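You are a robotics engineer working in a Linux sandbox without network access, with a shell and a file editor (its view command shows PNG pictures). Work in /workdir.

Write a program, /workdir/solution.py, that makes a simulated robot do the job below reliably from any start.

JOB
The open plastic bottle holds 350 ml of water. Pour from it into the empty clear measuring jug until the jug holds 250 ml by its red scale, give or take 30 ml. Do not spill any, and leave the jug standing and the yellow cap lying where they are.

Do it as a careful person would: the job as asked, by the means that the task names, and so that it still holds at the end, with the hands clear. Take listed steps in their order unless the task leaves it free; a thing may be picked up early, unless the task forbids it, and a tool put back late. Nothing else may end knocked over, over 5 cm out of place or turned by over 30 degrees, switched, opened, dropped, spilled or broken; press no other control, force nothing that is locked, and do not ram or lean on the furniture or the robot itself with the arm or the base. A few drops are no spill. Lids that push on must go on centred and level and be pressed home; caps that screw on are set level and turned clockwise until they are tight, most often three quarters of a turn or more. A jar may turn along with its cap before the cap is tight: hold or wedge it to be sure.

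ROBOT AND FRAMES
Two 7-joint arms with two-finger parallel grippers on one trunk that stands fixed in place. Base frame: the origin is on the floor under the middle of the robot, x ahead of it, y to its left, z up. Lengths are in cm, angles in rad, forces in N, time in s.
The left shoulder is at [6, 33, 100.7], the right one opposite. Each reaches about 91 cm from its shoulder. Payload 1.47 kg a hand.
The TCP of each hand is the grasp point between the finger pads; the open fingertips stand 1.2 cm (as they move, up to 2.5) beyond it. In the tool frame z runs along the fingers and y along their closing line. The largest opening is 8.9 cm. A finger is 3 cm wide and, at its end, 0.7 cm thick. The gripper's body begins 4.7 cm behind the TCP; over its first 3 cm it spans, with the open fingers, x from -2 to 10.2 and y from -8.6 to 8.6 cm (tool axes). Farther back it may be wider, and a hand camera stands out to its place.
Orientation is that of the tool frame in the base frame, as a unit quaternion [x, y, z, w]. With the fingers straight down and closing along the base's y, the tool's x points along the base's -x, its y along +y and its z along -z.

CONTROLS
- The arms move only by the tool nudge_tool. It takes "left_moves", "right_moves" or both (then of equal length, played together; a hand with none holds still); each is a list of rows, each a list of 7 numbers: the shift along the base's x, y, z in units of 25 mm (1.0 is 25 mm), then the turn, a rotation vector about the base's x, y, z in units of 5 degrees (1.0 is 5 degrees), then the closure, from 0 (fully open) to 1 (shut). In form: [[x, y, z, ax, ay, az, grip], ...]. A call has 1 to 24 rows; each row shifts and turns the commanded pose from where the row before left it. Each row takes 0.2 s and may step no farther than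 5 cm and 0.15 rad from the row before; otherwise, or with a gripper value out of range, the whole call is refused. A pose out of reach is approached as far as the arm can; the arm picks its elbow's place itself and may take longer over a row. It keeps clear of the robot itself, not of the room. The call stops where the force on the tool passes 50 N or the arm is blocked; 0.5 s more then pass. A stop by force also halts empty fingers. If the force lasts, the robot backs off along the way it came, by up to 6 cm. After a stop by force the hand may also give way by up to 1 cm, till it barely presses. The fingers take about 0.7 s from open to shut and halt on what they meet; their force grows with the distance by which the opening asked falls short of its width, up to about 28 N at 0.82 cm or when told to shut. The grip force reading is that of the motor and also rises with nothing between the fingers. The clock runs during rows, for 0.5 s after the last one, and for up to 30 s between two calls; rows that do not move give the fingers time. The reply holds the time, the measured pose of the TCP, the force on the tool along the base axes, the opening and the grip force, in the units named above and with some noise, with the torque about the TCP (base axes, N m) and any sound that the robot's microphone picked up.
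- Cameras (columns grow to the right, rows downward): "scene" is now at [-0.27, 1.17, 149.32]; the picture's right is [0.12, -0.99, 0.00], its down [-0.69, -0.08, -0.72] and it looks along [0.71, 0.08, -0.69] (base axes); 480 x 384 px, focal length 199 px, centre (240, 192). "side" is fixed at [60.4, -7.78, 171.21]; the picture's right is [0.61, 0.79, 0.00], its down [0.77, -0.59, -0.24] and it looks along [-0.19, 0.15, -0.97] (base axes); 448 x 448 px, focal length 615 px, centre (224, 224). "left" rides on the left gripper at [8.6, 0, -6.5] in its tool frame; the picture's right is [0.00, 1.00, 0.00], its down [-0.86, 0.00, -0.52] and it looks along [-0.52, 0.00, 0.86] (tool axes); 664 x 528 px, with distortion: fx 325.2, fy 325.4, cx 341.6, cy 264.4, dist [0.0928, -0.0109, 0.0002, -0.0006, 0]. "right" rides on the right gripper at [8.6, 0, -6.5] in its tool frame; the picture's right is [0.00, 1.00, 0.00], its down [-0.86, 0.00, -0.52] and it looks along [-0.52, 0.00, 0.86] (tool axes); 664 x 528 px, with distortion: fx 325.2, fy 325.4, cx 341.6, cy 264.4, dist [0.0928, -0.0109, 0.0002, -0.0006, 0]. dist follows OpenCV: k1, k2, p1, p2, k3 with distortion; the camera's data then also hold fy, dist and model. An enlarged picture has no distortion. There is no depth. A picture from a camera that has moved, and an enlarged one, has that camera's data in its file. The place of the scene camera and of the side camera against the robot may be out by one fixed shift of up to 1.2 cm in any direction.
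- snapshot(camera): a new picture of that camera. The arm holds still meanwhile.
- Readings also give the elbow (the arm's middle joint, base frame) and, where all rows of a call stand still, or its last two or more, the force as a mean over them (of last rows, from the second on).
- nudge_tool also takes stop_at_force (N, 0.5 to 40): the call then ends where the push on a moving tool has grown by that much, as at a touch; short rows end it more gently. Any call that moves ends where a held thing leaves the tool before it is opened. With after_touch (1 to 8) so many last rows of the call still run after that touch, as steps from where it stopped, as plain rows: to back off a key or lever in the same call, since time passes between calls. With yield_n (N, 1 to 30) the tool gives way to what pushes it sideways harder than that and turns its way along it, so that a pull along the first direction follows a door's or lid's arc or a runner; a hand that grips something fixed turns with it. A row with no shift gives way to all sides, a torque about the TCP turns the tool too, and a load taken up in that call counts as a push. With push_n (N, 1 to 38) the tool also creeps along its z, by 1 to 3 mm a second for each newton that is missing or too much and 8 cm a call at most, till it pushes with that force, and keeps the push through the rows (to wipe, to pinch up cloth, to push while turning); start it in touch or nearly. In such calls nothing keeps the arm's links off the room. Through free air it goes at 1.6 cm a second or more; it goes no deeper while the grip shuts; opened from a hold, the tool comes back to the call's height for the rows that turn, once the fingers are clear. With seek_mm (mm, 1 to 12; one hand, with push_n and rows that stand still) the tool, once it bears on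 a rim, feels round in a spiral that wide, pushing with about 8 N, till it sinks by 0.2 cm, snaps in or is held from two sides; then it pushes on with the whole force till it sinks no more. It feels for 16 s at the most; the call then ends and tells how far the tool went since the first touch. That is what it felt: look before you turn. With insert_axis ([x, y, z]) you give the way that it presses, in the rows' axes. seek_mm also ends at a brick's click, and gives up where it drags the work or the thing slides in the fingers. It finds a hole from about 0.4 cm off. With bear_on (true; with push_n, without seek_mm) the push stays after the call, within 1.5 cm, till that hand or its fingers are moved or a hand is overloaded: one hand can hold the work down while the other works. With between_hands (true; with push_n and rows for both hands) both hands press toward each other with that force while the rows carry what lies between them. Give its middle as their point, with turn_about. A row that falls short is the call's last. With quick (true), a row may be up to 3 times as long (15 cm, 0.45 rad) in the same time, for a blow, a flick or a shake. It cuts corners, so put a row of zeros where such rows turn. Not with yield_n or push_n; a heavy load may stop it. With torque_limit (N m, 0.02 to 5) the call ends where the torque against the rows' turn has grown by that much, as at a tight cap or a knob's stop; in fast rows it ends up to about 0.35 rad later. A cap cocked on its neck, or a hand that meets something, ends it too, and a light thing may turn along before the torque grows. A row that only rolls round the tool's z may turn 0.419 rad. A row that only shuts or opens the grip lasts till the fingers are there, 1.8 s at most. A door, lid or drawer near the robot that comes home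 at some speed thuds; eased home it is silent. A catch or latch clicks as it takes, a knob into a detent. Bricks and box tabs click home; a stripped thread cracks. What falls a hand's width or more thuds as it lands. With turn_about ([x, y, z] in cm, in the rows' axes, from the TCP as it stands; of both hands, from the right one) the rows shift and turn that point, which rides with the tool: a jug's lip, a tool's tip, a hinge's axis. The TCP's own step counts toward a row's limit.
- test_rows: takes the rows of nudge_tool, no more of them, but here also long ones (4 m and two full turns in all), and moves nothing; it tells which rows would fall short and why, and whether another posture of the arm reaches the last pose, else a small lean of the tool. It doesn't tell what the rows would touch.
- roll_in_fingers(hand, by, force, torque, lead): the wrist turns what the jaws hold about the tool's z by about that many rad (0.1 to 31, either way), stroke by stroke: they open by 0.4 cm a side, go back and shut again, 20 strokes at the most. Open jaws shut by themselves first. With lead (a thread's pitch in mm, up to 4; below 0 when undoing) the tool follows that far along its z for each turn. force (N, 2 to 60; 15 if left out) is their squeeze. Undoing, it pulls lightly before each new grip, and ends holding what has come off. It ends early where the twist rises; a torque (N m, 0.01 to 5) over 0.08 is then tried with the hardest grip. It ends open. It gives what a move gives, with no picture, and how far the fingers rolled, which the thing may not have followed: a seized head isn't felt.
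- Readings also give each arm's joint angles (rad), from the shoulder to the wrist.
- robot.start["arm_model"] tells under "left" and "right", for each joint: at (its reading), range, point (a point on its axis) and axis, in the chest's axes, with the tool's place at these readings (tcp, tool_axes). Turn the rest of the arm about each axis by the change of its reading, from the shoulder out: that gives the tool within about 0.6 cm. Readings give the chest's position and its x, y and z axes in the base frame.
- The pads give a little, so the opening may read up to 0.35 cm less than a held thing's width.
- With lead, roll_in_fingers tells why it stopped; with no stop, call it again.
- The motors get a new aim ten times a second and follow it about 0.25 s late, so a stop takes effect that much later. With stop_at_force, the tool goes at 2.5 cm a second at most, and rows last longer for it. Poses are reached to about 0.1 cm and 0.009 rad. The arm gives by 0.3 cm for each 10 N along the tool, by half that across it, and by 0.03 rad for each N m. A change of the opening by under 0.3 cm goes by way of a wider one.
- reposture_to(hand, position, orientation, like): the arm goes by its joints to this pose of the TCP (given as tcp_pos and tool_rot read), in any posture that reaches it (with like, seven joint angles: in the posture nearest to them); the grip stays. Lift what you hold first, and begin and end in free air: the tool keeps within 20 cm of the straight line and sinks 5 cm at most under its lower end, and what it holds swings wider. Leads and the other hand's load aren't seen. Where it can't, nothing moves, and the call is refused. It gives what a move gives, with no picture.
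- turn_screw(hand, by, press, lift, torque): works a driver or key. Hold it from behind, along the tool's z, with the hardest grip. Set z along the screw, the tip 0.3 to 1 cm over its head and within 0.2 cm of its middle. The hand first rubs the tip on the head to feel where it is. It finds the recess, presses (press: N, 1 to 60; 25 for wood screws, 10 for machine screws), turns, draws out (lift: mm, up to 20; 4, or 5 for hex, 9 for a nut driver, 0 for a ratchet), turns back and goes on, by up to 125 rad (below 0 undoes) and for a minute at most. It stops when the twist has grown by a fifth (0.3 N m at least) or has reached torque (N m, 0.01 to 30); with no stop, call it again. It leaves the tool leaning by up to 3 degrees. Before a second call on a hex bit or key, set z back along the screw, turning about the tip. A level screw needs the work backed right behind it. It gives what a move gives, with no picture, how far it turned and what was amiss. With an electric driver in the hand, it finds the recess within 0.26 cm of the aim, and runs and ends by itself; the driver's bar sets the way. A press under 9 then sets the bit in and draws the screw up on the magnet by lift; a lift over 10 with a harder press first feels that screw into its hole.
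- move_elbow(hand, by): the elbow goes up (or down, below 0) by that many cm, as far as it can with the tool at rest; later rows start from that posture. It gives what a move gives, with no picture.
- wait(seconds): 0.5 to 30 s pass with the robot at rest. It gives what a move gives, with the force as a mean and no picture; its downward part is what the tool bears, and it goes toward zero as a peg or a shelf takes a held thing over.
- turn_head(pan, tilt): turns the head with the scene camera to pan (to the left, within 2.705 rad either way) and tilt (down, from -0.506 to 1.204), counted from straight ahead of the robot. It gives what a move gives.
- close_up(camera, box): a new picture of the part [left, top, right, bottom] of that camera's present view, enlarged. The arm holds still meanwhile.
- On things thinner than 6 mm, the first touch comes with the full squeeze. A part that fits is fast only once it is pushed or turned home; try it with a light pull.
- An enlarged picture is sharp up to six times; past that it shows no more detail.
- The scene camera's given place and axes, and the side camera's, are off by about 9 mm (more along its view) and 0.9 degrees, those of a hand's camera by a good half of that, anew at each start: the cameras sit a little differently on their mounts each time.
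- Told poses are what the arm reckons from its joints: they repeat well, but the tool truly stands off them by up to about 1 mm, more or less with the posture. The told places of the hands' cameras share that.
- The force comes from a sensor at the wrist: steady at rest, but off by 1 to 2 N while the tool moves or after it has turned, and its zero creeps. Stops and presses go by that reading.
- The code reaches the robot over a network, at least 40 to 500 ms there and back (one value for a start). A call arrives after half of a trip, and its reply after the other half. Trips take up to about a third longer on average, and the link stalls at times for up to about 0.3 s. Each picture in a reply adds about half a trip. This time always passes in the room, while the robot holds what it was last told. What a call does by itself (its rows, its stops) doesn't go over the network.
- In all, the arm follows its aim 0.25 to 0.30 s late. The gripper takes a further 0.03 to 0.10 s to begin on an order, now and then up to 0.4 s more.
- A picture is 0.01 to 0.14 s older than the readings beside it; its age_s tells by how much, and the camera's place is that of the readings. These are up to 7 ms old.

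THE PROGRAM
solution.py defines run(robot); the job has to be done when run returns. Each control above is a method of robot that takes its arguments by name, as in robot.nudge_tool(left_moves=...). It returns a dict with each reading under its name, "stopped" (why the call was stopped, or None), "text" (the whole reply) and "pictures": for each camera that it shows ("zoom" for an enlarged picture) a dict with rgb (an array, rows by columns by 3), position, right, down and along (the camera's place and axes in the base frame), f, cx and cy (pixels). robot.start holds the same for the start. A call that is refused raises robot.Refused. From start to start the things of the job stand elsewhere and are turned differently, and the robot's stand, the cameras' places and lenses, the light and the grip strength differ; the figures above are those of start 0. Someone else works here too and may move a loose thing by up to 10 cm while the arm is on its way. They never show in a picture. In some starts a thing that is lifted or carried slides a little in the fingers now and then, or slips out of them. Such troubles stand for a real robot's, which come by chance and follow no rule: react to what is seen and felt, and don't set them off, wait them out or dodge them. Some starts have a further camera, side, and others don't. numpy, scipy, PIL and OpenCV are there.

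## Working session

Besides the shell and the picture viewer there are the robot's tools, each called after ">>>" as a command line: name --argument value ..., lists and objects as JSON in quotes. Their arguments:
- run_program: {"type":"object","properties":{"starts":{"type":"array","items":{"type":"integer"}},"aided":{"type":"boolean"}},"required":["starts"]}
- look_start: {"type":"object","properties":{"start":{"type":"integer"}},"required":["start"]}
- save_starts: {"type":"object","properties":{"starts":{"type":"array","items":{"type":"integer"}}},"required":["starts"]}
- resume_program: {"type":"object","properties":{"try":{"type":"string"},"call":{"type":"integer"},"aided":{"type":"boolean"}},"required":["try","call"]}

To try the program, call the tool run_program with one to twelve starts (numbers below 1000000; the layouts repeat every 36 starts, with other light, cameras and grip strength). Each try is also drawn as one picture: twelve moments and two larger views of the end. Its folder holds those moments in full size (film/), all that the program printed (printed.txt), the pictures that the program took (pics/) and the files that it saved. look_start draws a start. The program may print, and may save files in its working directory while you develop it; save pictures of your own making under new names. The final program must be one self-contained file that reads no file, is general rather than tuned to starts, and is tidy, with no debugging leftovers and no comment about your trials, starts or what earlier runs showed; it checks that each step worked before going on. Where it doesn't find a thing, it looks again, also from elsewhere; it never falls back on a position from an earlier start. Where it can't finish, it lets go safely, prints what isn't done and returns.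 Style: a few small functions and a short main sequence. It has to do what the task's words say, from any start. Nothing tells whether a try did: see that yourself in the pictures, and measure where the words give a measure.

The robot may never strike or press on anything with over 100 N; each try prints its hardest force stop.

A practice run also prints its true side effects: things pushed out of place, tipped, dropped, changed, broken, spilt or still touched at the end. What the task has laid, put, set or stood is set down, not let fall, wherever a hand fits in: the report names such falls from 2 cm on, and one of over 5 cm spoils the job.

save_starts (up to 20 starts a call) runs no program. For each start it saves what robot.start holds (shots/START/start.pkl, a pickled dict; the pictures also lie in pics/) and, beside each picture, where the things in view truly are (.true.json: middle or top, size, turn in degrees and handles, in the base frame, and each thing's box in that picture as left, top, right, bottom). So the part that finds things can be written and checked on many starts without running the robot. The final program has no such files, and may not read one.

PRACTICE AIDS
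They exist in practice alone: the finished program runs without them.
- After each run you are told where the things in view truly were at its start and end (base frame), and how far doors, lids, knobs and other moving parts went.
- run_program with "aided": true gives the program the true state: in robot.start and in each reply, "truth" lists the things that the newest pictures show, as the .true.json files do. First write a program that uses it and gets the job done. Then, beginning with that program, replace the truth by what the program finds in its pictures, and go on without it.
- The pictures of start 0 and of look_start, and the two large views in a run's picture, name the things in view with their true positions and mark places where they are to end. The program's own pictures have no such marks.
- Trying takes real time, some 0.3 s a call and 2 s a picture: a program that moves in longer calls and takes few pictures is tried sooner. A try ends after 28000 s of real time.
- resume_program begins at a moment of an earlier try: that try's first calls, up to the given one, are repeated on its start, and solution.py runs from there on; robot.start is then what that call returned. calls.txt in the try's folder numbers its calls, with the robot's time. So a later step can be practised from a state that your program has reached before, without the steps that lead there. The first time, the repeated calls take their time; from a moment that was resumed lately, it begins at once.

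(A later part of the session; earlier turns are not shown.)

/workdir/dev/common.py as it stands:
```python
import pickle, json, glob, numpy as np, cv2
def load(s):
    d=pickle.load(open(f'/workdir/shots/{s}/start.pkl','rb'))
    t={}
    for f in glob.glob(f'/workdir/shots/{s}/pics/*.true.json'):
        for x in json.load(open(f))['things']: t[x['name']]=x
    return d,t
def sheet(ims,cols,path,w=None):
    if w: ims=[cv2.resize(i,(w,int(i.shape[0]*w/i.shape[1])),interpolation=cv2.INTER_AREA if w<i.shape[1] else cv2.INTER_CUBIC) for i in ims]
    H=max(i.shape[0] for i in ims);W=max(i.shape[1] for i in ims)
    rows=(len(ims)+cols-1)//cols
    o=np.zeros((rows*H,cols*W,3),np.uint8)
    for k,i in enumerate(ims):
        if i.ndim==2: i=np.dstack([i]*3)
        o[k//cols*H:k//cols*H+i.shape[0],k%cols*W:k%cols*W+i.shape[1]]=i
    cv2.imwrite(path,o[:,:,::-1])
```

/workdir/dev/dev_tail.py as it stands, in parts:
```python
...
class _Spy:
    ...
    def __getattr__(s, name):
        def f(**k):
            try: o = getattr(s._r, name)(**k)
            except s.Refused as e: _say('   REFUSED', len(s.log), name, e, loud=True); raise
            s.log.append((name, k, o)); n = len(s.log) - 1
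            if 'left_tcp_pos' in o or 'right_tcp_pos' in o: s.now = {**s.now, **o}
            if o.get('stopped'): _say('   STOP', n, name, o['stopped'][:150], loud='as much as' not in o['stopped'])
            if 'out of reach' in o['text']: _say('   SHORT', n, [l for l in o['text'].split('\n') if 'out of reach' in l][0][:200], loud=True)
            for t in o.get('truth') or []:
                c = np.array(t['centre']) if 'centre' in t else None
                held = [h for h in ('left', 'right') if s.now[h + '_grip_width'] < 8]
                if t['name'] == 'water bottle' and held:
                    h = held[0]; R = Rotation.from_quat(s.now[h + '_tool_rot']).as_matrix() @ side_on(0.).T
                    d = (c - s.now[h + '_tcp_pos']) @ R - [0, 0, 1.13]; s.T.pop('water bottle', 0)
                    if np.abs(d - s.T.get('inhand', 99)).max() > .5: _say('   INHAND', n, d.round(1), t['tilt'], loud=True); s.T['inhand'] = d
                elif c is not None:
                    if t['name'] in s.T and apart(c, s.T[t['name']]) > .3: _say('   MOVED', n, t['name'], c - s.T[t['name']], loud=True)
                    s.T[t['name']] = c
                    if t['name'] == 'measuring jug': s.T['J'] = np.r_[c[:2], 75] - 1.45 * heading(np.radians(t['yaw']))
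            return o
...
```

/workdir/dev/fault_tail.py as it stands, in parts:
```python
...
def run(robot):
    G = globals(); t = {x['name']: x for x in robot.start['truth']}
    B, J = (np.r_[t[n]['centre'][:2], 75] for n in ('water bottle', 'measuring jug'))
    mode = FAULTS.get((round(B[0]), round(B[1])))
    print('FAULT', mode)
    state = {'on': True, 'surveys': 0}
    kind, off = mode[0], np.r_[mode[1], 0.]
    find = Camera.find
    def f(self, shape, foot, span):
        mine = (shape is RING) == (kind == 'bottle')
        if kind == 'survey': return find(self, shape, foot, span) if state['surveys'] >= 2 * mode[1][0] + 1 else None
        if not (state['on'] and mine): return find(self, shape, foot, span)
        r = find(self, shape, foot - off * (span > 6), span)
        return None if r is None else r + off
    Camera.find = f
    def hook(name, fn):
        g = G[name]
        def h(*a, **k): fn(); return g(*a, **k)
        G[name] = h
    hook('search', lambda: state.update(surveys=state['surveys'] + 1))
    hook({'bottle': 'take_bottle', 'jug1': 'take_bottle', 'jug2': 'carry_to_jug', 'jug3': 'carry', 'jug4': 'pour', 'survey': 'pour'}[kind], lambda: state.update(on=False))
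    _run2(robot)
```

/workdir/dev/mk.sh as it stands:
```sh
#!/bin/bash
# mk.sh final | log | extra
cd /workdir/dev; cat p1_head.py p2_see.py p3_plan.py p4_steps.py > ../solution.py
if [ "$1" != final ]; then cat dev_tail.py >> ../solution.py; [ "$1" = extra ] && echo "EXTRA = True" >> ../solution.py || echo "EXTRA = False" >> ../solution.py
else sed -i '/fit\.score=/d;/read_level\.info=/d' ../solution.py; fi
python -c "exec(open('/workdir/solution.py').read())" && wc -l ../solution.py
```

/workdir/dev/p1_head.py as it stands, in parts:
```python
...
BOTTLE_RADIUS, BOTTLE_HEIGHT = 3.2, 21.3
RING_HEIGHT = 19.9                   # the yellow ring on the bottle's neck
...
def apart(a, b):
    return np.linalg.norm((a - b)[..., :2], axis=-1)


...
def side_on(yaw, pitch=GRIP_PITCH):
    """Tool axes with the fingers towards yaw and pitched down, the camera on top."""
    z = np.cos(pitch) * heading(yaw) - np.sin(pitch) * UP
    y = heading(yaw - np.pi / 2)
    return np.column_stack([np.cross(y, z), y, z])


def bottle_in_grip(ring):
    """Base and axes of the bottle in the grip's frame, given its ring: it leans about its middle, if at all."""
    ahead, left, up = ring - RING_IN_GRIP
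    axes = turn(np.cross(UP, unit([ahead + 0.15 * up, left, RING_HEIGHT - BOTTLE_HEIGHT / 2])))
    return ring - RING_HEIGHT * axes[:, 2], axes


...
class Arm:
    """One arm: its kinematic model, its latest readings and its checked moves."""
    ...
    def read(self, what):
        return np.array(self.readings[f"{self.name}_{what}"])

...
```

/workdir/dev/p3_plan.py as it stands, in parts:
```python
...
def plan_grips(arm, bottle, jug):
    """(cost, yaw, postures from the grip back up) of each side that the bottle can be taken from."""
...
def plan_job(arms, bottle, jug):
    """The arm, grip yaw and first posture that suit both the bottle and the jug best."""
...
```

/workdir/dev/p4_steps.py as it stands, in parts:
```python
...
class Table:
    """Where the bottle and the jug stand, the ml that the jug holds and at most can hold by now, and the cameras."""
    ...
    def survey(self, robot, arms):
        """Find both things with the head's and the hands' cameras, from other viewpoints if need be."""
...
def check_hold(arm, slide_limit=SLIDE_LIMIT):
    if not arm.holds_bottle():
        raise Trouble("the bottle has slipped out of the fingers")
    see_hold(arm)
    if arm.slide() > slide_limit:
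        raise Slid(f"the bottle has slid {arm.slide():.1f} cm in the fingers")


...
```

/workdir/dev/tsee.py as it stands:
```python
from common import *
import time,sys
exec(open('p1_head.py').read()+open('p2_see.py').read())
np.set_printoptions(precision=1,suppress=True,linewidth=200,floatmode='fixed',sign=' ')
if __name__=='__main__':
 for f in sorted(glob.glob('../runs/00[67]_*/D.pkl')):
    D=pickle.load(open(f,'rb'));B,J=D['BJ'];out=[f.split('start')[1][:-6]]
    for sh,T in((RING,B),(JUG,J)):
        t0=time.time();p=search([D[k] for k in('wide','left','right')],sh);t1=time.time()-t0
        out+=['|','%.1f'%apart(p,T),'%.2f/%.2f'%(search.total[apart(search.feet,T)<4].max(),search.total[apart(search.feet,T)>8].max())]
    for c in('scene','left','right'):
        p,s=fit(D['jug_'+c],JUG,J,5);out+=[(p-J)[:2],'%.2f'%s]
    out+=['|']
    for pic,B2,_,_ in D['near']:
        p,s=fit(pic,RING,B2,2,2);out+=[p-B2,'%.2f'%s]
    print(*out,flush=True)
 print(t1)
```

View /workdir/pics/a.png

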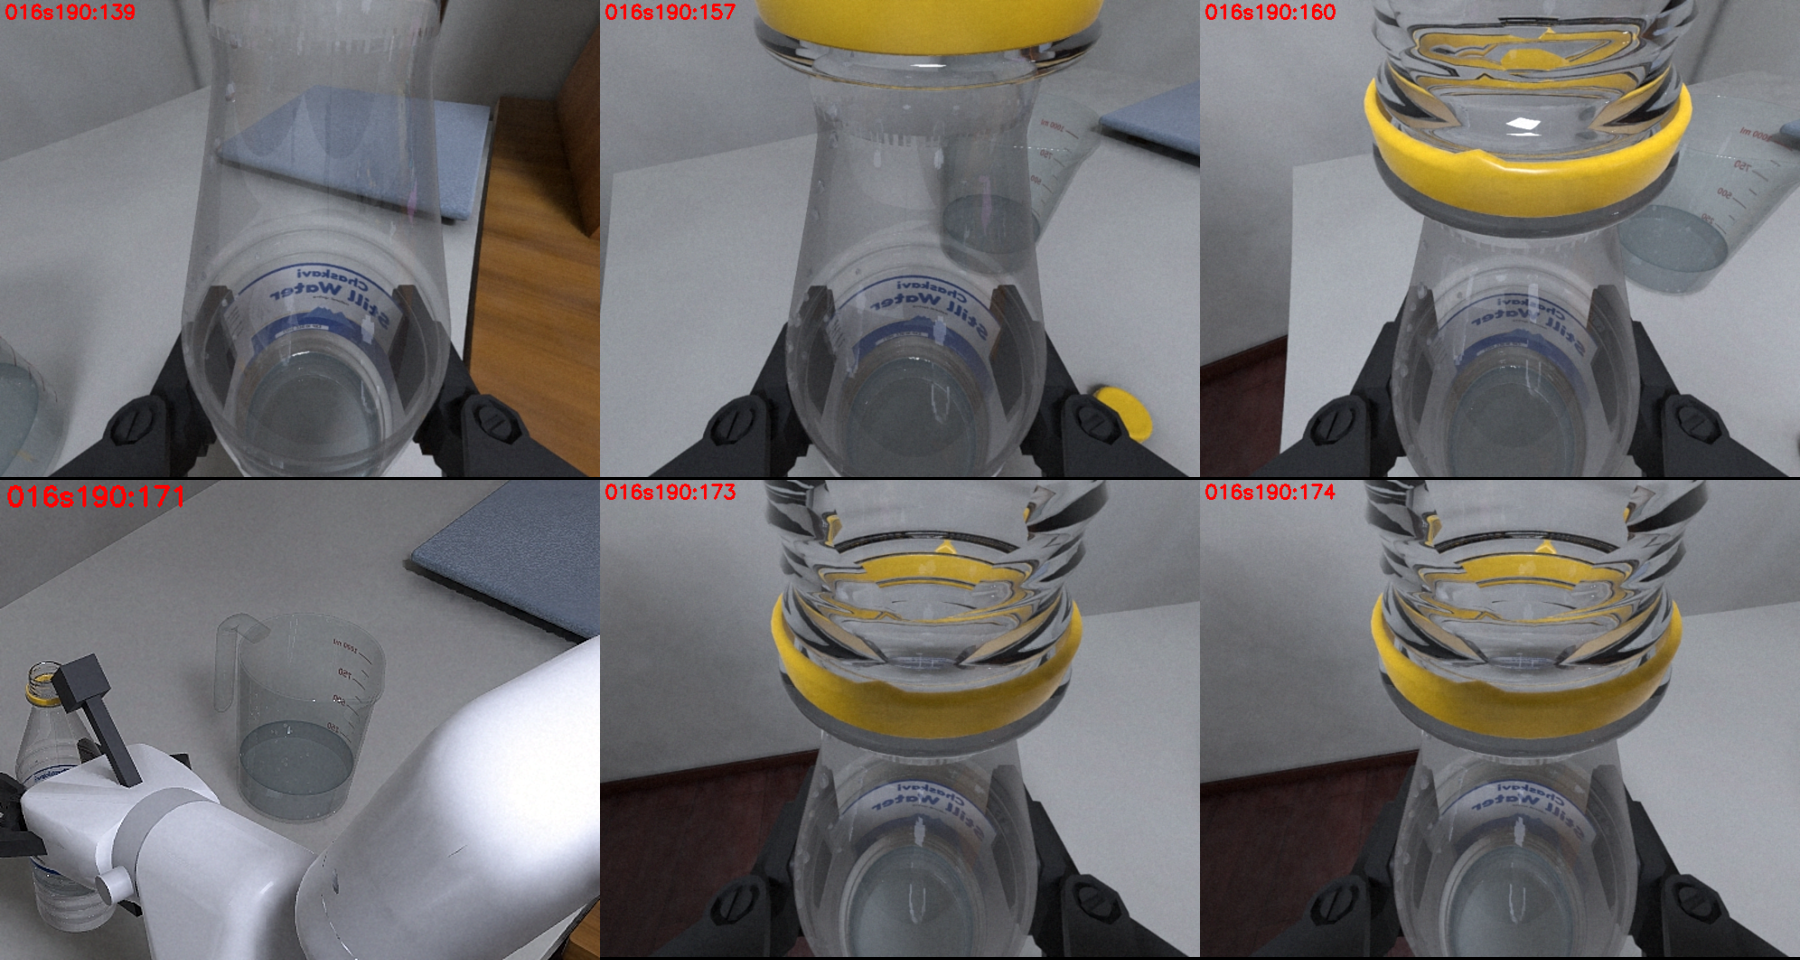

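```bash
cd /workdir/dev; cat > h1.py <<'E'
from tsee import *
np.set_printoptions(precision=2,suppress=True,linewidth=200)
for f in sorted(glob.glob('../runs/01[0-4]*/log.txt')+glob.glob('../runs/009*/log.txt')):
    rows=[l for l in open(f) if 'see_hold' in l and '10.4]' not in l]
    if not rows or not os.path.exists(f.replace('.txt','.pkl')): continue
    L=pickle.load(open(f.replace('.txt','.pkl'),'rb'))['log'];last=None
    for l in rows:
        n=int(l.split()[0]);ring=np.array(l.split('[')[1].split(']')[0].split(),float)
        if last is not None and abs(ring-last).max()<.3: continue
        now={}
        for _,_,o in L[:n+1]: now.update(o)
        t=[t for t in L[n][2].get('truth') or [] if t['name']=='water bottle']
        if not t: continue
        last=ring
        t=t[0];h=[h for h in('left','right') if now[h+'_grip_width']<8][0]
        R=Rotation.from_quat(now[h+'_tool_rot']).as_matrix()@side_on(0.).T
        c=(np.array(t['centre'])-now[h+'_tcp_pos'])@R
        b,ax=bottle_in_grip(ring)
        print(f[8:-8],n,'ring',ring,'centre',c,'lean(ring-centre) %.1f'%np.degrees(np.arctan2(*(ring-c)[[0,2]])),'model %.1f'%np.degrees(np.arctan2(*ax[[0,2],2])),'tilt',t['tilt'],'hand %.0f'%np.degrees(np.arccos(R[2,2])))
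E
sed -i '1a import os' h1.py; python h1.py
```

```text
011_start14 25 ring [ 0.84  0.14  7.69] centre [ 0.69  0.03 -1.37] lean(ring-centre) 0.9 model 0.2 tilt 0 hand 0
011_start14 69 ring [-0.14  0.13  8.99] centre [ 0.32 -0.02  0.13] lean(ring-centre) -3.0 model -4.6 tilt 37 hand 37
011_start14 90 ring [-0.36  0.03  8.45] centre [ 0.17  0.04 -0.18] lean(ring-centre) -3.5 model -6.5 tilt 82 hand 82
011_start14 132 ring [-0.71  0.13  8.06] centre [-0.03 -0.03 -0.67] lean(ring-centre) -4.4 model -8.9 tilt 6 hand 0
011_start16 25 ring [  0.90   0.21  10.28] centre [ 0.36  0.02  1.15] lean(ring-centre) 3.4 model 3.0 tilt 0 hand 0
011_start16 28 ring [ 2.42 -0.23  9.92] centre [ 0.44 -0.02  1.04] lean(ring-centre) 12.6 model 11.8 tilt 0 hand 0
011_start16 30 ring [  1.68   0.04  10.08] centre [ 0.36  0.06  1.12] lean(ring-centre) 8.4 model 7.6 tilt 0 hand 0
011_start16 32 ring [  0.78   0.18  10.32] centre [ 0.30  0.03  1.13] lean(ring-centre) 3.0 model 2.3 tilt 0 hand 0
011_start16 47 ring [ 2.30 -0.25  9.88] centre [ 0.38 -0.06  0.99] lean(ring-centre) 12.2 model 11.1 tilt 25 hand 25
011_start16 49 ring [  0.88   0.04  10.25] centre [ 0.30 -0.11  1.10] lean(ring-centre) 3.6 model 2.8 tilt 37 hand 37
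011_start16 66 ring [ 2.30 -0.39  9.97] centre [ 0.38 -0.03  1.06] lean(ring-centre) 12.2 model 11.1 tilt 80 hand 80
011_start16 117 ring [  0.84   0.23  10.29] centre [ 0.32 -0.03  1.14] lean(ring-centre) 3.3 model 2.6 tilt 0 hand 0
011_start16 128 ring [ 2.28 -0.17  9.94] centre [ 0.33 -0.01  1.13] lean(ring-centre) 12.5 model 11.0 tilt 3 hand 3
011_start16 130 ring [  0.91   0.21  10.28] centre [ 0.38  0.04  1.12] lean(ring-centre) 3.3 model 3.0 tilt 3 hand 3
011_start19 26 ring [ 0.79  0.27  6.01] centre [ 0.76 -0.04 -2.99] lean(ring-centre) 0.2 model -1.7 tilt 1 hand 1
011_start19 44 ring [ 0.82  0.20  7.05] centre [ 0.70 -0.00 -1.93] lean(ring-centre) 0.7 model -0.5 tilt 0 hand 0
011_start22 43 ring [ 0.43 -0.12  8.65] centre [ 0.11  0.01 -0.18] lean(ring-centre) 2.0 model -1.4 tilt 4 hand 0
011_start22 45 ring [ 0.85 -0.31  8.53] centre [ 0.18  0.08 -0.18] lean(ring-centre) 4.4 model 1.0 tilt 4 hand 0
011_start22 47 ring [ 0.38 -0.07  8.68] centre [ 0.16  0.06 -0.18] lean(ring-centre) 1.4 model -1.7 tilt 4 hand 0
011_start22 56 ring [ 0.75 -0.21  8.51] centre [ 0.20 -0.00 -0.19] lean(ring-centre) 3.6 model 0.4 tilt 37 hand 37
011_start22 58 ring [ 0.44 -0.16  8.47] centre [ 0.20 -0.07 -0.21] lean(ring-centre) 1.6 model -1.5 tilt 50 hand 49
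011_start22 73 ring [-0.24  0.03  8.74] centre [ 0.15 -0.04 -0.22] lean(ring-centre) -2.5 model -5.5 tilt 80 hand 80
011_start22 117 ring [ 0.28  0.11  8.54] centre [ 0.20  0.02 -0.22] lean(ring-centre) 0.5 model -2.5 tilt 93 hand 93
011_start22 127 ring [-0.52  0.12  8.38] centre [ 0.04 -0.02 -0.69] lean(ring-centre) -3.5 model -7.5 tilt 5 hand 0
011_start22 132 ring [-0.89  0.15  8.07] centre [-0.08  0.05 -0.94] lean(ring-centre) -5.1 model -10.0 tilt 2 hand 8
011_start22 136 ring [-1.03  0.15  7.75] centre [-0.09  0.01 -1.15] lean(ring-centre) -6.0 model -11.1 tilt 1 hand 8
012_start25 25 ring [ 0.54  0.05  7.56] centre [ 0.31 -0.15 -1.64] lean(ring-centre) 1.4 model -1.8 tilt 1 hand 0
012_start25 67 ring [-0.26  0.06  9.16] centre [ 0.03 -0.14  0.21] lean(ring-centre) -1.9 model -5.2 tilt 25 hand 25
012_start25 136 ring [-0.97 -0.08  8.08] centre [-0.33 -0.21 -0.94] lean(ring-centre) -4.1 model -10.5 tilt 6 hand 0
012_start25 153 ring [-1.31  0.03  7.90] centre [-0.04 -0.10 -1.21] lean(ring-centre) -7.9 model -12.6 tilt 1 hand 10
012_start30 46 ring [ 0.03  0.30  9.22] centre [ 0.43 -0.00  0.16] lean(ring-centre) -2.5 model -3.4 tilt 4 hand 0
012_start30 57 ring [ 0.72  0.41  8.84] centre [ 0.42 -0.02  0.27] lean(ring-centre) 2.0 model 0.5 tilt 49 hand 49
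012_start30 63 ring [ 0.03  0.22  9.11] centre [ 0.38 -0.01  0.23] lean(ring-centre) -2.3 model -3.5 tilt 62 hand 62
012_start30 98 ring [ 0.57  0.27  8.80] centre [ 0.34  0.02  0.26] lean(ring-centre) 1.6 model -0.4 tilt 90 hand 90
012_start30 106 ring [-0.03  0.17  9.04] centre [ 0.35  0.02  0.26] lean(ring-centre) -2.5 model -3.9 tilt 91 hand 91
012_start30 139 ring [-0.39  0.20  8.65] centre [ 0.24 -0.03 -0.26] lean(ring-centre) -4.1 model -6.5 tilt 2 hand 3
012_start33 103 ring [ 0.12 -0.10  9.37] centre [-0.42 -0.05  0.27] lean(ring-centre) 3.4 model -2.7 tilt 2 hand 0
013_start73 25 ring [ 1.80  0.26  5.76] centre [ 1.67 -0.00 -3.20] lean(ring-centre) 0.8 model 4.3 tilt 1 hand 1
013_start73 53 ring [ 0.60  0.30  9.31] centre [ 0.53  0.06  0.38] lean(ring-centre) 0.5 model 0.2 tilt 3 hand 0
013_start73 55 ring [ 0.06  0.21  8.99] centre [ 0.42 -0.03  0.10] lean(ring-centre) -2.3 model -3.4 tilt 3 hand 0
013_start73 68 ring [ 0.42  0.31  8.73] centre [ 0.44  0.00  0.02] lean(ring-centre) -0.1 model -1.4 tilt 62 hand 62
013_start73 124 ring [ 0.12  0.14  8.76] centre [ 0.42  0.02  0.02] lean(ring-centre) -2.0 model -3.3 tilt 91 hand 91
013_start73 137 ring [-0.30  0.23  8.23] centre [ 0.25  0.03 -0.49] lean(ring-centre) -3.6 model -6.3 tilt 5 hand 0
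013_start73 142 ring [-0.68  0.33  7.82] centre [ 0.22  0.02 -1.07] lean(ring-centre) -5.8 model -9.0 tilt 1 hand 7
013_start75 25 ring [ 0.59  0.14  5.43] centre [ 0.27 -0.05 -3.72] lean(ring-centre) 2.0 model -3.4 tilt 0 hand 0
013_start79 25 ring [ 0.53  0.11  8.19] centre [ 0.13 -0.02 -1.08] lean(ring-centre) 2.5 model -1.2 tilt 0 hand 0
013_start80 111 ring [ 0.42  0.30  9.42] centre [-0.29 -0.00  0.29] lean(ring-centre) 4.5 model -0.8 tilt 2 hand 0
013_start81 25 ring [ 0.50 -0.05  5.80] centre [ 0.38  0.12 -3.28] lean(ring-centre) 0.7 model -3.6 tilt 0 hand 0
014_start121 57 ring [ 0.51 -0.10 10.32] centre [-0.10  0.02  1.01] lean(ring-centre) 3.7 model 0.6 tilt 0 hand 0
014_start121 72 ring [ 1.92  0.37  9.99] centre [-0.00 -0.06  0.99] lean(ring-centre) 12.1 model 8.9 tilt 62 hand 62
014_start121 113 ring [ 2.46  0.54  9.84] centre [-0.04 -0.04  0.99] lean(ring-centre) 15.8 model 12.0 tilt 89 hand 89
014_start121 123 ring [ 1.85  0.41  9.99] centre [-0.03 -0.06  0.95] lean(ring-centre) 11.8 model 8.5 tilt 62 hand 62
014_start121 146 ring [ 2.33  0.54  9.88] centre [ 0.04 -0.01  0.96] lean(ring-centre) 14.4 model 11.2 tilt 87 hand 87
014_start121 194 ring [ 0.50 -0.10 10.32] centre [-0.01  0.02  1.00] lean(ring-centre) 3.1 model 0.5 tilt 1 hand 0
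014_start121 197 ring [-0.11 -0.15  9.90] centre [-0.12  0.04  0.56] lean(ring-centre) 0.0 model -3.6 tilt 2 hand 1
014_start121 200 ring [-0.63 -0.18  9.19] centre [-0.33  0.01 -0.07] lean(ring-centre) -1.8 model -7.4 tilt 4 hand 1
014_start121 216 ring [-0.76  0.01  8.72] centre [-0.48  0.06 -0.49] lean(ring-centre) -1.7 model -8.6 tilt 4 hand 0
014_start126 60 ring [ 0.79  0.17  9.61] centre [ 0.15  0.03  0.62] lean(ring-centre) 4.1 model 1.7 tilt 1 hand 0
014_start126 63 ring [-0.15  0.08  9.40] centre [ 0.14  0.03  0.28] lean(ring-centre) -1.8 model -4.3 tilt 13 hand 12
```

```bash
cd /workdir/dev; python - <<'E'
p='p1_head.py';s=open(p).read()
s=s.replace('given its ring: it leans about its middle, if at all.','given its ring: as it slides, it leans about a low point.')
s=s.replace("left, RING_HEIGHT - BOTTLE_HEIGHT / 2])))","left, RING_HEIGHT - BOTTLE_HEIGHT / 4])))")
open(p,'w').write(s)
E
python h1.py | awk '$NF<2' | grep -v -e start16 | cut -c1-160; ./mk.sh final; cd ..; python -m pyflakes solution.py 2>&1 | head; awk 'length>124{print FILENAME": "FNR": "length}' solution.py; python - <<'E'
import ast,re,collections
s=open('/workdir/solution.py').read();t=ast.parse(s)
names=[n.name for n in ast.walk(t) if isinstance(n,(ast.FunctionDef,ast.ClassDef))]+[x.id for n in t.body if isinstance(n,ast.Assign) for x in ast.walk(n.targets[0]) if isinstance(x,ast.Name)]
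print([n for n in names if len(re.findall(r'\b'+n+r'\b',s))<2])
print(sorted([(n.end_lineno-n.lineno+1,n.name) for n in ast.walk(t) if isinstance(n,ast.FunctionDef)])[-8:])
print([m.start() for m in re.finditer('\n\n\n\n',s)],repr(s[-50:]))
E
grep -n -B3 -A2 '^# -----' solution.py
```

```text
011_start14 25 ring [ 0.84  0.14  7.69] centre [ 0.69  0.03 -1.37] lean(ring-centre) 0.9 model 0.1 tilt 0 hand 0
011_start14 132 ring [-0.71  0.13  8.06] centre [-0.03 -0.03 -0.67] lean(ring-centre) -4.4 model -5.7 tilt 6 hand 0
011_start19 26 ring [ 0.79  0.27  6.01] centre [ 0.76 -0.04 -2.99] lean(ring-centre) 0.2 model -1.1 tilt 1 hand 1
011_start19 44 ring [ 0.82  0.20  7.05] centre [ 0.70 -0.00 -1.93] lean(ring-centre) 0.7 model -0.3 tilt 0 hand 0
011_start22 43 ring [ 0.43 -0.12  8.65] centre [ 0.11  0.01 -0.18] lean(ring-centre) 2.0 model -0.9 tilt 4 hand 0
011_start22 45 ring [ 0.85 -0.31  8.53] centre [ 0.18  0.08 -0.18] lean(ring-centre) 4.4 model 0.7 tilt 4 hand 0
011_start22 47 ring [ 0.38 -0.07  8.68] centre [ 0.16  0.06 -0.18] lean(ring-centre) 1.4 model -1.1 tilt 4 hand 0
011_start22 127 ring [-0.52  0.12  8.38] centre [ 0.04 -0.02 -0.69] lean(ring-centre) -3.5 model -4.8 tilt 5 hand 0
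012_start25 25 ring [ 0.54  0.05  7.56] centre [ 0.31 -0.15 -1.64] lean(ring-centre) 1.4 model -1.1 tilt 1 hand 0
012_start25 136 ring [-0.97 -0.08  8.08] centre [-0.33 -0.21 -0.94] lean(ring-centre) -4.1 model -6.7 tilt 6 hand 0
012_start30 46 ring [ 0.03  0.30  9.22] centre [ 0.43 -0.00  0.16] lean(ring-centre) -2.5 model -2.1 tilt 4 hand 0
012_start33 103 ring [ 0.12 -0.10  9.37] centre [-0.42 -0.05  0.27] lean(ring-centre) 3.4 model -1.7 tilt 2 hand 0
013_start73 25 ring [ 1.80  0.26  5.76] centre [ 1.67 -0.00 -3.20] lean(ring-centre) 0.8 model 2.8 tilt 1 hand 1
013_start73 53 ring [ 0.60  0.30  9.31] centre [ 0.53  0.06  0.38] lean(ring-centre) 0.5 model 0.1 tilt 3 hand 0
013_start73 55 ring [ 0.06  0.21  8.99] centre [ 0.42 -0.03  0.10] lean(ring-centre) -2.3 model -2.2 tilt 3 hand 0
013_start73 137 ring [-0.30  0.23  8.23] centre [ 0.25  0.03 -0.49] lean(ring-centre) -3.6 model -4.0 tilt 5 hand 0
013_start75 25 ring [ 0.59  0.14  5.43] centre [ 0.27 -0.05 -3.72] lean(ring-centre) 2.0 model -2.2 tilt 0 hand 0
013_start79 25 ring [ 0.53  0.11  8.19] centre [ 0.13 -0.02 -1.08] lean(ring-centre) 2.5 model -0.8 tilt 0 hand 0
013_start80 111 ring [ 0.42  0.30  9.42] centre [-0.29 -0.00  0.29] lean(ring-centre) 4.5 model -0.5 tilt 2 hand 0
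013_start81 25 ring [ 0.50 -0.05  5.80] centre [ 0.38  0.12 -3.28] lean(ring-centre) 0.7 model -2.3 tilt 0 hand 0
014_start121 57 ring [ 0.51 -0.10 10.32] centre [-0.10  0.02  1.01] lean(ring-centre) 3.7 model 0.4 tilt 0 hand 0
014_start121 194 ring [ 0.50 -0.10 10.32] centre [-0.01  0.02  1.00] lean(ring-centre) 3.1 model 0.3 tilt 1 hand 0
014_start121 197 ring [-0.11 -0.15  9.90] centre [-0.12  0.04  0.56] lean(ring-centre) 0.0 model -2.3 tilt 2 hand 1
014_start121 200 ring [-0.63 -0.18  9.19] centre [-0.33  0.01 -0.07] lean(ring-centre) -1.8 model -4.7 tilt 4 hand 1
014_start121 216 ring [-0.76  0.01  8.72] centre [-0.48  0.06 -0.49] lean(ring-centre) -1.7 model -5.5 tilt 4 hand 0
014_start126 60 ring [ 0.79  0.17  9.61] centre [ 0.15  0.03  0.62] lean(ring-centre) 4.1 model 1.1 tilt 1 hand 0
816 ../solution.py
python3.13: No module named pyflakes
solution.py: 401: 125
[]
[(14, 'run'), (15, 'plan_grips'), (16, 'crowding'), (16, 'plan_carry'), (18, 'take_bottle'), (19, 'pour'), (19, 'watch'), (20, 'read_level')]
[] '\n            break\n    report(robot, arms, table)\n'
49-    """The jug is seen in a new place."""
50-
51-
52:# ---------------------------------------------------------------- geometry
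53-
54-def turn(vector):
--
104-    return ring - RING_HEIGHT * axes[:, 2], axes
105-
106-
107:# ---------------------------------------------------------------- the arms
108-
109-class Arm:
--
228-        self.call("nudge_tool", **{f"{self.name}_moves": [[0, 0, 0, 0, 0, 0, closure]] * 2})
229-
230-
231:# ---------------------------------------------------------------- seeing
232-
233-CAMERA_AXES = ("right", "down", "along")
--
454-            arm.ring = foot + RING_HEIGHT * UP
455-
456-
457:# ---------------------------------------------------------------- planning
458-
459-# Balls (x, y, z, radius) in the tool frame that cover the hand, and the bottle's lower half in it.
--
572-    return cheapest(options)
573-
574-
575:# ---------------------------------------------------------------- the steps
576-
577-class Table:
```

>>> run_program --starts '[360,363,364,365,366,367,369,370,371,372,373,374]'

```text
start 360: the program ran to its end; ended at 195 s after 135 calls; force stops 0; side effects: none; picture: runs/017_start360/film.png
truly, at the start (base frame, cm): water bottle middle [55.4, -10.0, 85.6], turned -2.0 degrees; measuring jug middle [62.2, 7.6, 82.2], turned 38.0 degrees
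truly, at the end (base frame, cm): water bottle middle [55.4, -9.9, 85.6], turned -5.0 degrees; measuring jug middle [62.2, 7.6, 82.2], turned 38.0 degrees
Done: the jug was last seen to hold 241 ml of the 250 ml asked for.

start 363: the program ran to its end; ended at 169 s after 171 calls; force stops 0; side effects: none; picture: runs/017_start363/film.png
truly, at the start (base frame, cm): water bottle middle [90.0, -8.7, 85.6], turned 100.0 degrees; measuring jug middle [70.5, 15.3, 82.2], turned 153.0 degrees
truly, at the end (base frame, cm): water bottle middle [90.0, -8.7, 85.6], turned 100.0 degrees; measuring jug middle [70.5, 15.3, 82.2], turned 153.0 degrees
Trouble: neither hand reaches both the bottle and the jug.
Trouble: neither hand reaches both the bottle and the jug.
Trouble: neither hand reaches both the bottle and the jug.
Trouble: neither hand reaches both the bottle and the jug.
Trouble: neither hand reaches both the bottle and the jug.
Trouble: neither hand reaches both the bottle and the jug.
Trouble: neither hand reaches both the bottle and the jug.
Trouble: neither hand reaches both the bottle and the jug.
Trouble: neither hand reaches both the bottle and the jug.
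Trouble: neither hand reaches both the bottle and the jug.
Trouble: neither hand reaches both the bottle and the jug.
Trouble: neither hand reaches both the bottle and the jug.
Not done: the jug was last seen to hold 0 ml of the 250 ml asked for.

start 364: the program ran to its end; ended at 162 s after 151 calls; force stops 0; side effects: none; picture: runs/017_start364/film.png
truly, at the start (base frame, cm): water bottle middle [54.6, -6.4, 85.6], turned 68.0 degrees; measuring jug middle [72.9, 9.8, 82.2], turned -18.0 degrees
truly, at the end (base frame, cm): water bottle middle [54.6, -6.3, 85.6], turned 60.0 degrees; measuring jug middle [72.9, 9.8, 82.2], turned -18.0 degrees
Done: the jug was last seen to hold 243 ml of the 250 ml asked for.

start 365: the program ran to its end; ended at 255 s after 269 calls; force stops 0; side effects: none; picture: runs/017_start365/film.png
truly, at the start (base frame, cm): water bottle middle [46.5, -16.3, 85.6], turned 25.0 degrees; measuring jug middle [77.9, 8.3, 82.2], turned 158.0 degrees
truly, at the end (base frame, cm): water bottle middle [46.1, -16.0, 85.6], turned 24.0 degrees; measuring jug middle [77.9, 8.3, 82.2], turned 158.0 degrees
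Trouble: the bottle has slid 2.5 cm in the fingers.
Done: the jug was last seen to hold 245 ml of the 250 ml asked for.

start 366: the program ran to its end; ended at 167 s after 154 calls; force stops 0; side effects: none; picture: runs/017_start366/film.png
truly, at the start (base frame, cm): water bottle middle [73.7, -19.5, 85.6], turned -113.0 degrees; measuring jug middle [87.0, -8.2, 82.2], turned -41.0 degrees
truly, at the end (base frame, cm): water bottle middle [73.9, -19.8, 85.6], turned -115.0 degrees; measuring jug middle [87.0, -8.2, 82.2], turned -41.0 degrees
Done: the jug was last seen to hold 250 ml of the 250 ml asked for.

start 367: the program ran to its end; ended at 153 s after 159 calls; force stops 0; side effects: none; picture: runs/017_start367/film.png
truly, at the start (base frame, cm): water bottle middle [38.2, -11.0, 85.6], turned 22.0 degrees; measuring jug middle [62.3, 9.5, 82.2], turned 170.0 degrees; lid middle [49.3, -13.9, 75.6], turned -135.0 degrees
truly, at the end (base frame, cm): water bottle middle [38.4, -10.8, 85.6], turned 34.0 degrees; measuring jug middle [62.3, 9.5, 82.2], turned 170.0 degrees
Done: the jug was last seen to hold 243 ml of the 250 ml asked for.

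start 369: the program ran to its end; ended at 147 s after 153 calls; force stops 0; side effects: none; picture: runs/017_start369/film.png
truly, at the start (base frame, cm): water bottle middle [63.6, -20.8, 85.6], turned -152.0 degrees; measuring jug middle [71.2, 27.5, 82.2], turned 42.0 degrees; lid middle [52.3, -16.9, 75.6], turned -135.0 degrees
truly, at the end (base frame, cm): water bottle middle [63.8, -20.9, 85.6], turned -153.0 degrees; measuring jug middle [71.2, 27.5, 82.2], turned 42.0 degrees
Done: the jug was last seen to hold 248 ml of the 250 ml asked for.

start 370: the program ran to its end; ended at 218 s after 193 calls; force stops 0; side effects: none; picture: runs/017_start370/film.png
truly, at the start (base frame, cm): water bottle middle [64.5, 6.8, 85.6], turned 102.0 degrees; measuring jug middle [80.0, -18.7, 82.2], turned 37.0 degrees
truly, at the end (base frame, cm): water bottle middle [65.0, 6.9, 85.6], turned 101.0 degrees; measuring jug middle [80.0, -18.7, 82.2], turned 37.0 degrees
Done: the jug was last seen to hold 245 ml of the 250 ml asked for.

start 371: the program ran to its end; ended at 178 s after 153 calls; force stops 0; side effects: none; picture: runs/017_start371/film.png
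truly, at the start (base frame, cm): water bottle middle [89.0, -8.7, 85.6], turned 165.0 degrees; measuring jug middle [84.4, 11.9, 82.2], turned -82.0 degrees
truly, at the end (base frame, cm): water bottle middle [89.2, -9.1, 85.6], turned 164.0 degrees; measuring jug middle [84.4, 11.9, 82.2], turned -82.0 degrees
Done: the jug was last seen to hold 243 ml of the 250 ml asked for.

start 372: the program ran to its end; ended at 147 s after 147 calls; force stops 0; side effects: none; picture: runs/017_start372/film.png
truly, at the start (base frame, cm): water bottle middle [63.2, -12.9, 85.6], turned 39.0 degrees; measuring jug middle [80.6, 7.9, 82.2], turned 142.0 degrees
truly, at the end (base frame, cm): water bottle middle [63.4, -12.9, 85.6], turned 39.0 degrees; measuring jug middle [80.6, 7.9, 82.2], turned 142.0 degrees
Done: the jug was last seen to hold 252 ml of the 250 ml asked for.

start 373: the program ran to its end; ended at 231 s after 198 calls; force stops 0; side effects: none; picture: runs/017_start373/film.png
truly, at the start (base frame, cm): water bottle middle [50.3, -16.8, 85.6], turned 5.0 degrees; measuring jug middle [75.6, 22.1, 82.2], turned -26.0 degrees
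truly, at the end (base frame, cm): water bottle middle [50.2, -17.0, 85.6], turned 5.0 degrees; measuring jug middle [75.6, 22.1, 82.2], turned -26.0 degrees
Done: the jug was last seen to hold 245 ml of the 250 ml asked for.

start 374: the program ran to its end; ended at 219 s after 162 calls; force stops 0; side effects: none; picture: runs/017_start374/film.png
truly, at the start (base frame, cm): water bottle middle [63.3, 4.9, 85.6], turned 143.0 degrees; measuring jug middle [89.6, 13.2, 82.2], turned -91.0 degrees
truly, at the end (base frame, cm): water bottle middle [63.3, 4.6, 85.6], turned 141.0 degrees; measuring jug middle [89.6, 13.2, 82.2], turned -90.0 degrees
Done: the jug was last seen to hold 245 ml of the 250 ml asked for.
```

View /workdir/runs/017_start363/film.png

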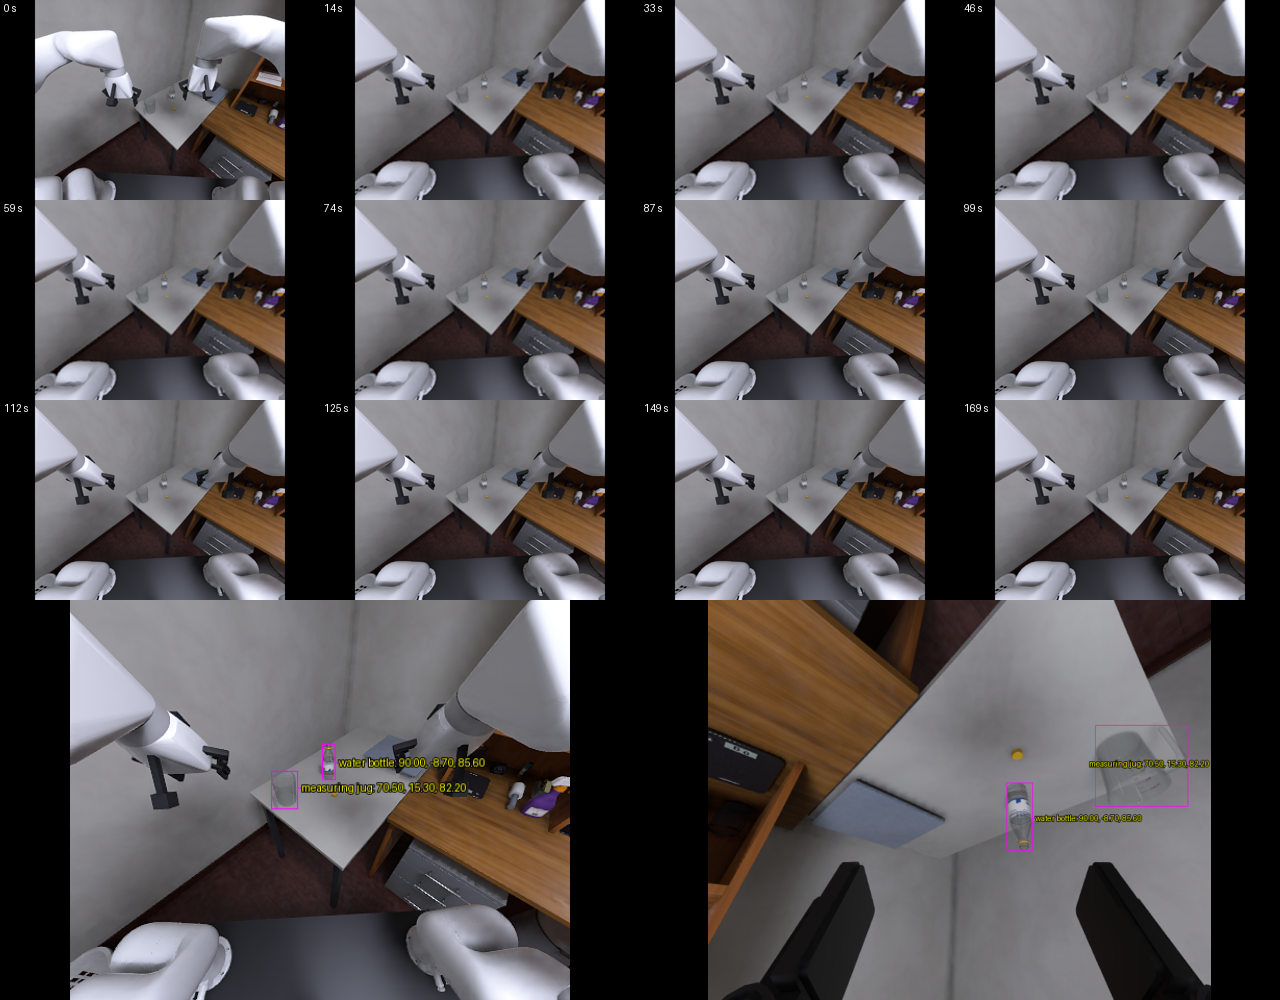

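```bash
cd /workdir/runs; ls 017_start363 017_start363/pics | head -50; head -30 017_start363/calls.txt | cut -c1-250; grep -h plan_job 0*_start{3,75,147}/printed.txt; cat 017_start363/pics/$(ls 017_start363/pics | grep json | sed -n 8p); cat ../dev/tsee.py ../dev/common.py
```

```text
017_start363:
calls.txt
film
film.png
pics
printed.txt
solution.py

017_start363/pics:
000_left.json
000_left.png
000_right.json
000_right.png
000_scene.json
000_scene.png
000_side.json
000_side.png
007_scene.json
007_scene.png
008_left.json
008_left.png
009_right.json
009_right.png
010_zoom.json
010_zoom.png
011_zoom.json
011_zoom.png
012_zoom.json
012_zoom.png
013_zoom.json
013_zoom.png
014_zoom.json
014_zoom.png
016_zoom.json
016_zoom.png
017_zoom.json
017_zoom.png
022_scene.json
022_scene.png
023_left.json
023_left.png
024_right.json
024_right.png
025_zoom.json
025_zoom.png
026_zoom.json
026_zoom.png
027_zoom.json
027_zoom.png
028_zoom.json
1 2.1 s reposture_to
2 4.0 s reposture_to
3 5.6 s reposture_to
4 7.0 s reposture_to
5 8.3 s turn_head
6 8.5 s snapshot
7 8.8 s snapshot
8 9.2 s snapshot
9 9.5 s close_up
10 11.5 s close_up
11 11.9 s close_up
12 12.3 s close_up
13 14.3 s close_up
14 15.3 s close_up
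15 17.0 s close_up
16 19.6 s reposture_to
17 20.5 s reposture_to
18 21.7 s turn_head
19 22.0 s snapshot
20 22.3 s snapshot
21 22.7 s snapshot
22 23.0 s close_up
23 24.8 s close_up
24 25.2 s close_up
25 25.6 s close_up
26 27.5 s close_up
27 28.5 s close_up
28 30.0 s close_up
29 32.6 s reposture_to
30 33.6 s reposture_to
 13   4.9 plan_job right cost 0.25 yaw 0.28 [89.78 -9.27 75.  ] [71.85 14.27 75.  ]
 13   6.3 plan_job right cost 2.38 yaw 0.27 [90.3  -9.23] [71.47 14.21]
 13   6.2 plan_job right cost 2.02 yaw 0.29 [89.85 -8.29] [71.67 15.3 ]
{"position": [-0.41, -0.5, 149.02], "right": [-0.0512, -0.9987, 0.0], "down": [-0.7152, 0.0366, -0.698], "along": [0.6971, -0.0357, -0.7161], "f": 416.6, "cx": 243.4, "cy": 196.6, "age_s": 0.033}from common import *
import time,sys
exec(open('p1_head.py').read()+open('p2_see.py').read())
np.set_printoptions(precision=1,suppress=True,linewidth=200,floatmode='fixed',sign=' ')
if __name__=='__main__':
 for f in sorted(glob.glob('../runs/00[67]_*/D.pkl')):
    D=pickle.load(open(f,'rb'));B,J=D['BJ'];out=[f.split('start')[1][:-6]]
    for sh,T in((RING,B),(JUG,J)):
        t0=time.time();p=search([D[k] for k in('wide','left','right')],sh);t1=time.time()-t0
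        out+=['|','%.1f'%apart(p,T),'%.2f/%.2f'%(search.total[apart(search.feet,T)<4].max(),search.total[apart(search.feet,T)>8].max())]
    for c in('scene','left','right'):
        p,s=fit(D['jug_'+c],JUG,J,5);out+=[(p-J)[:2],'%.2f'%s]
    out+=['|']
    for pic,B2,_,_ in D['near']:
        p,s=fit(pic,RING,B2,2,2);out+=[p-B2,'%.2f'%s]
    print(*out,flush=True)
 print(t1)
import pickle, json, glob, numpy as np, cv2
def load(s):
    d=pickle.load(open(f'/workdir/shots/{s}/start.pkl','rb'))
    t={}
    for f in glob.glob(f'/workdir/shots/{s}/pics/*.true.json'):
        for x in json.load(open(f))['things']: t[x['name']]=x
    return d,t
def sheet(ims,cols,path,w=None):
    if w: ims=[cv2.resize(i,(w,int(i.shape[0]*w/i.shape[1])),interpolation=cv2.INTER_AREA if w<i.shape[1] else cv2.INTER_CUBIC) for i in ims]
    H=max(i.shape[0] for i in ims);W=max(i.shape[1] for i in ims)
    rows=(len(ims)+cols-1)//cols
    o=np.zeros((rows*H,cols*W,3),np.uint8)
    for k,i in enumerate(ims):
        if i.ndim==2: i=np.dstack([i]*3)
        o[k//cols*H:k//cols*H+i.shape[0],k%cols*W:k%cols*W+i.shape[1]]=i
    cv2.imwrite(path,o[:,:,::-1])
```

```bash
cd /workdir/dev; cat > rp.py <<'E'
from tsee import *
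exec(open('p3_plan.py').read()+open('p4_steps.py').read())
np.set_printoptions(precision=2)
def pics(run):
    for f in sorted(glob.glob(f'../runs/{run}/pics/*.json')):
        if '/000_' in f or 'true' in f: continue
        d=json.load(open(f));d={k:np.array(v) if isinstance(v,list) else v for k,v in d.items()};d['rgb']=cv2.imread(f[:-4]+'png')[:,:,::-1];d['file']=f;yield f.split('_')[-1][:-5],d
class Fake:
    def __init__(s,run,layout): s.p=pics(run);s.start=load(layout)[0]
    def snapshot(s,**k): return {'pictures':dict([next(s.p)])}
    close_up=snapshot
    def turn_head(s,**k): pass
def mkarms(layout):
    r=Fake('x',layout);return [Arm(r,'right'),Arm(r,'left')]
if __name__=='__main__':
    _fit=fit
    def fit(*a,**k):
        r=_fit(*a,**k);print(r,fit.score);return r
    r=Fake('017_start363',3);t=Table();t.survey(r,[]);print(t.bottle,t.jug)
    A=mkarms(3)
    for x in np.arange(88,94,.5):
        b=np.array([x,-8.7,75]);g=plan_grips(A[0],b,t.jug)
        try: p=plan_job(A,b,t.jug);p=(p[0],p[1].name,p[2])
        except Trouble as e: p=e
        print(x,apart(b,A[0].shoulder),[(round(c,2),round(y,2),q[0]) for c,y,q in g[:1]],p)
    for s in range(36):
        T=load(s)[1];A=mkarms(s);print(s,[[round(float(apart(np.array(T[n]['centre']),a.shoulder))) for a in A] if n in T else None for n in('water bottle','measuring jug')])
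E
python rp.py
```

```text
[91.27 -8.51 75.00] [ 72.21  15.12  75.00]
88.0 85.515281961764 [(np.float64(0.22), np.float64(0.29), array([ 0.29,  1.38, -0.00,  0.98,  0.00, -0.58, -0.00]))] (np.float64(0.22086929387519685), 'right', np.float64(0.287993324215423))
88.5 85.9948071048479 [(np.float64(0.45), np.float64(0.29), array([ 0.29,  1.41, -0.00,  0.93,  0.00, -0.55, -0.00]))] (np.float64(0.45094355579584117), 'right', np.float64(0.2863418937131053))
89.0 86.47456417351867 [(np.float64(0.8), np.float64(0.28), array([ 0.28,  1.44, -0.00,  0.87,  0.00, -0.53, -0.00]))] (np.float64(0.8016093017663222), 'right', np.float64(0.2847087829252174))
89.5 86.9545493289454 [(np.float64(1.31), np.float64(0.28), array([ 0.28,  1.47, -0.00,  0.80,  0.00, -0.49, -0.00]))] (np.float64(1.3110290144103096), 'right', np.float64(0.28309369726381556))
90.0 87.43475881478714 [(np.float64(2.09), np.float64(0.28), array([ 0.28,  1.51, -0.00,  0.73,  0.00, -0.46, -0.00]))] (np.float64(2.092947017984095), 'right', np.float64(0.2814963482319256))
90.5 87.91518895503779 [(np.float64(3.62), np.float64(0.28), array([ 0.28,  1.57, -0.00,  0.61,  0.00, -0.40, -0.00]))] (np.float64(3.6290823932454366), 'right', np.float64(0.2799164532722926))
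91.0 88.39583615193648 [] neither hand reaches both the bottle and the jug
91.5 88.8766968839414 [] neither hand reaches both the bottle and the jug
92.0 89.35776770376484 [] neither hand reaches both the bottle and the jug
92.5 89.8390452364672 [] neither hand reaches both the bottle and the jug
93.0 90.32052617760814 [] neither hand reaches both the bottle and the jug
93.5 90.80220729145299 [] neither hand reaches both the bottle and the jug
0 [[54, 65], [69, 62]]
1 [[52, 48], [91, 70]]
2 [[43, 51], [86, 75]]
3 [[87, 94], [81, 67]]
4 [[55, 63], [79, 71]]
5 [[44, 64], [83, 76]]
6 [[69, 86], [85, 91]]
7 [[39, 55], [71, 61]]
8 [[60, 59], [86, 68]]
9 [[59, 79], [89, 65]]
10 [[71, 64], [75, 90]]
11 [[86, 93], [90, 81]]
12 [[61, 73], [85, 79]]
13 [[47, 67], [89, 70]]
14 [[69, 64], [96, 86]]
15 [[58, 50], [80, 87]]
16 [[50, 62], [80, 90]]
17 [[62, 62], [89, 84]]
18 [[46, 53], [79, 73]]
19 [[71, 75], [88, 84]]
20 [[51, 63], [65, 66]]
21 [[64, 93], [87, 90]]
22 [[48, 66], [82, 80]]
23 [[68, 57], [87, 88]]
24 [[43, 50], [87, 83]]
25 [[55, 64], [76, 80]]
26 [[50, 62], [98, 88]]
27 [[51, 73], [80, 78]]
28 [[66, 68], [96, 87]]
29 [[62, 61], [83, 72]]
30 [[35, 56], [90, 88]]
31 [[72, 74], [90, 74]]
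32 [[59, 80], [90, 78]]
33 [[66, 89], [85, 88]]
34 [[55, 56], [94, 87]]
35 [[55, 68], [95, 80]]
```

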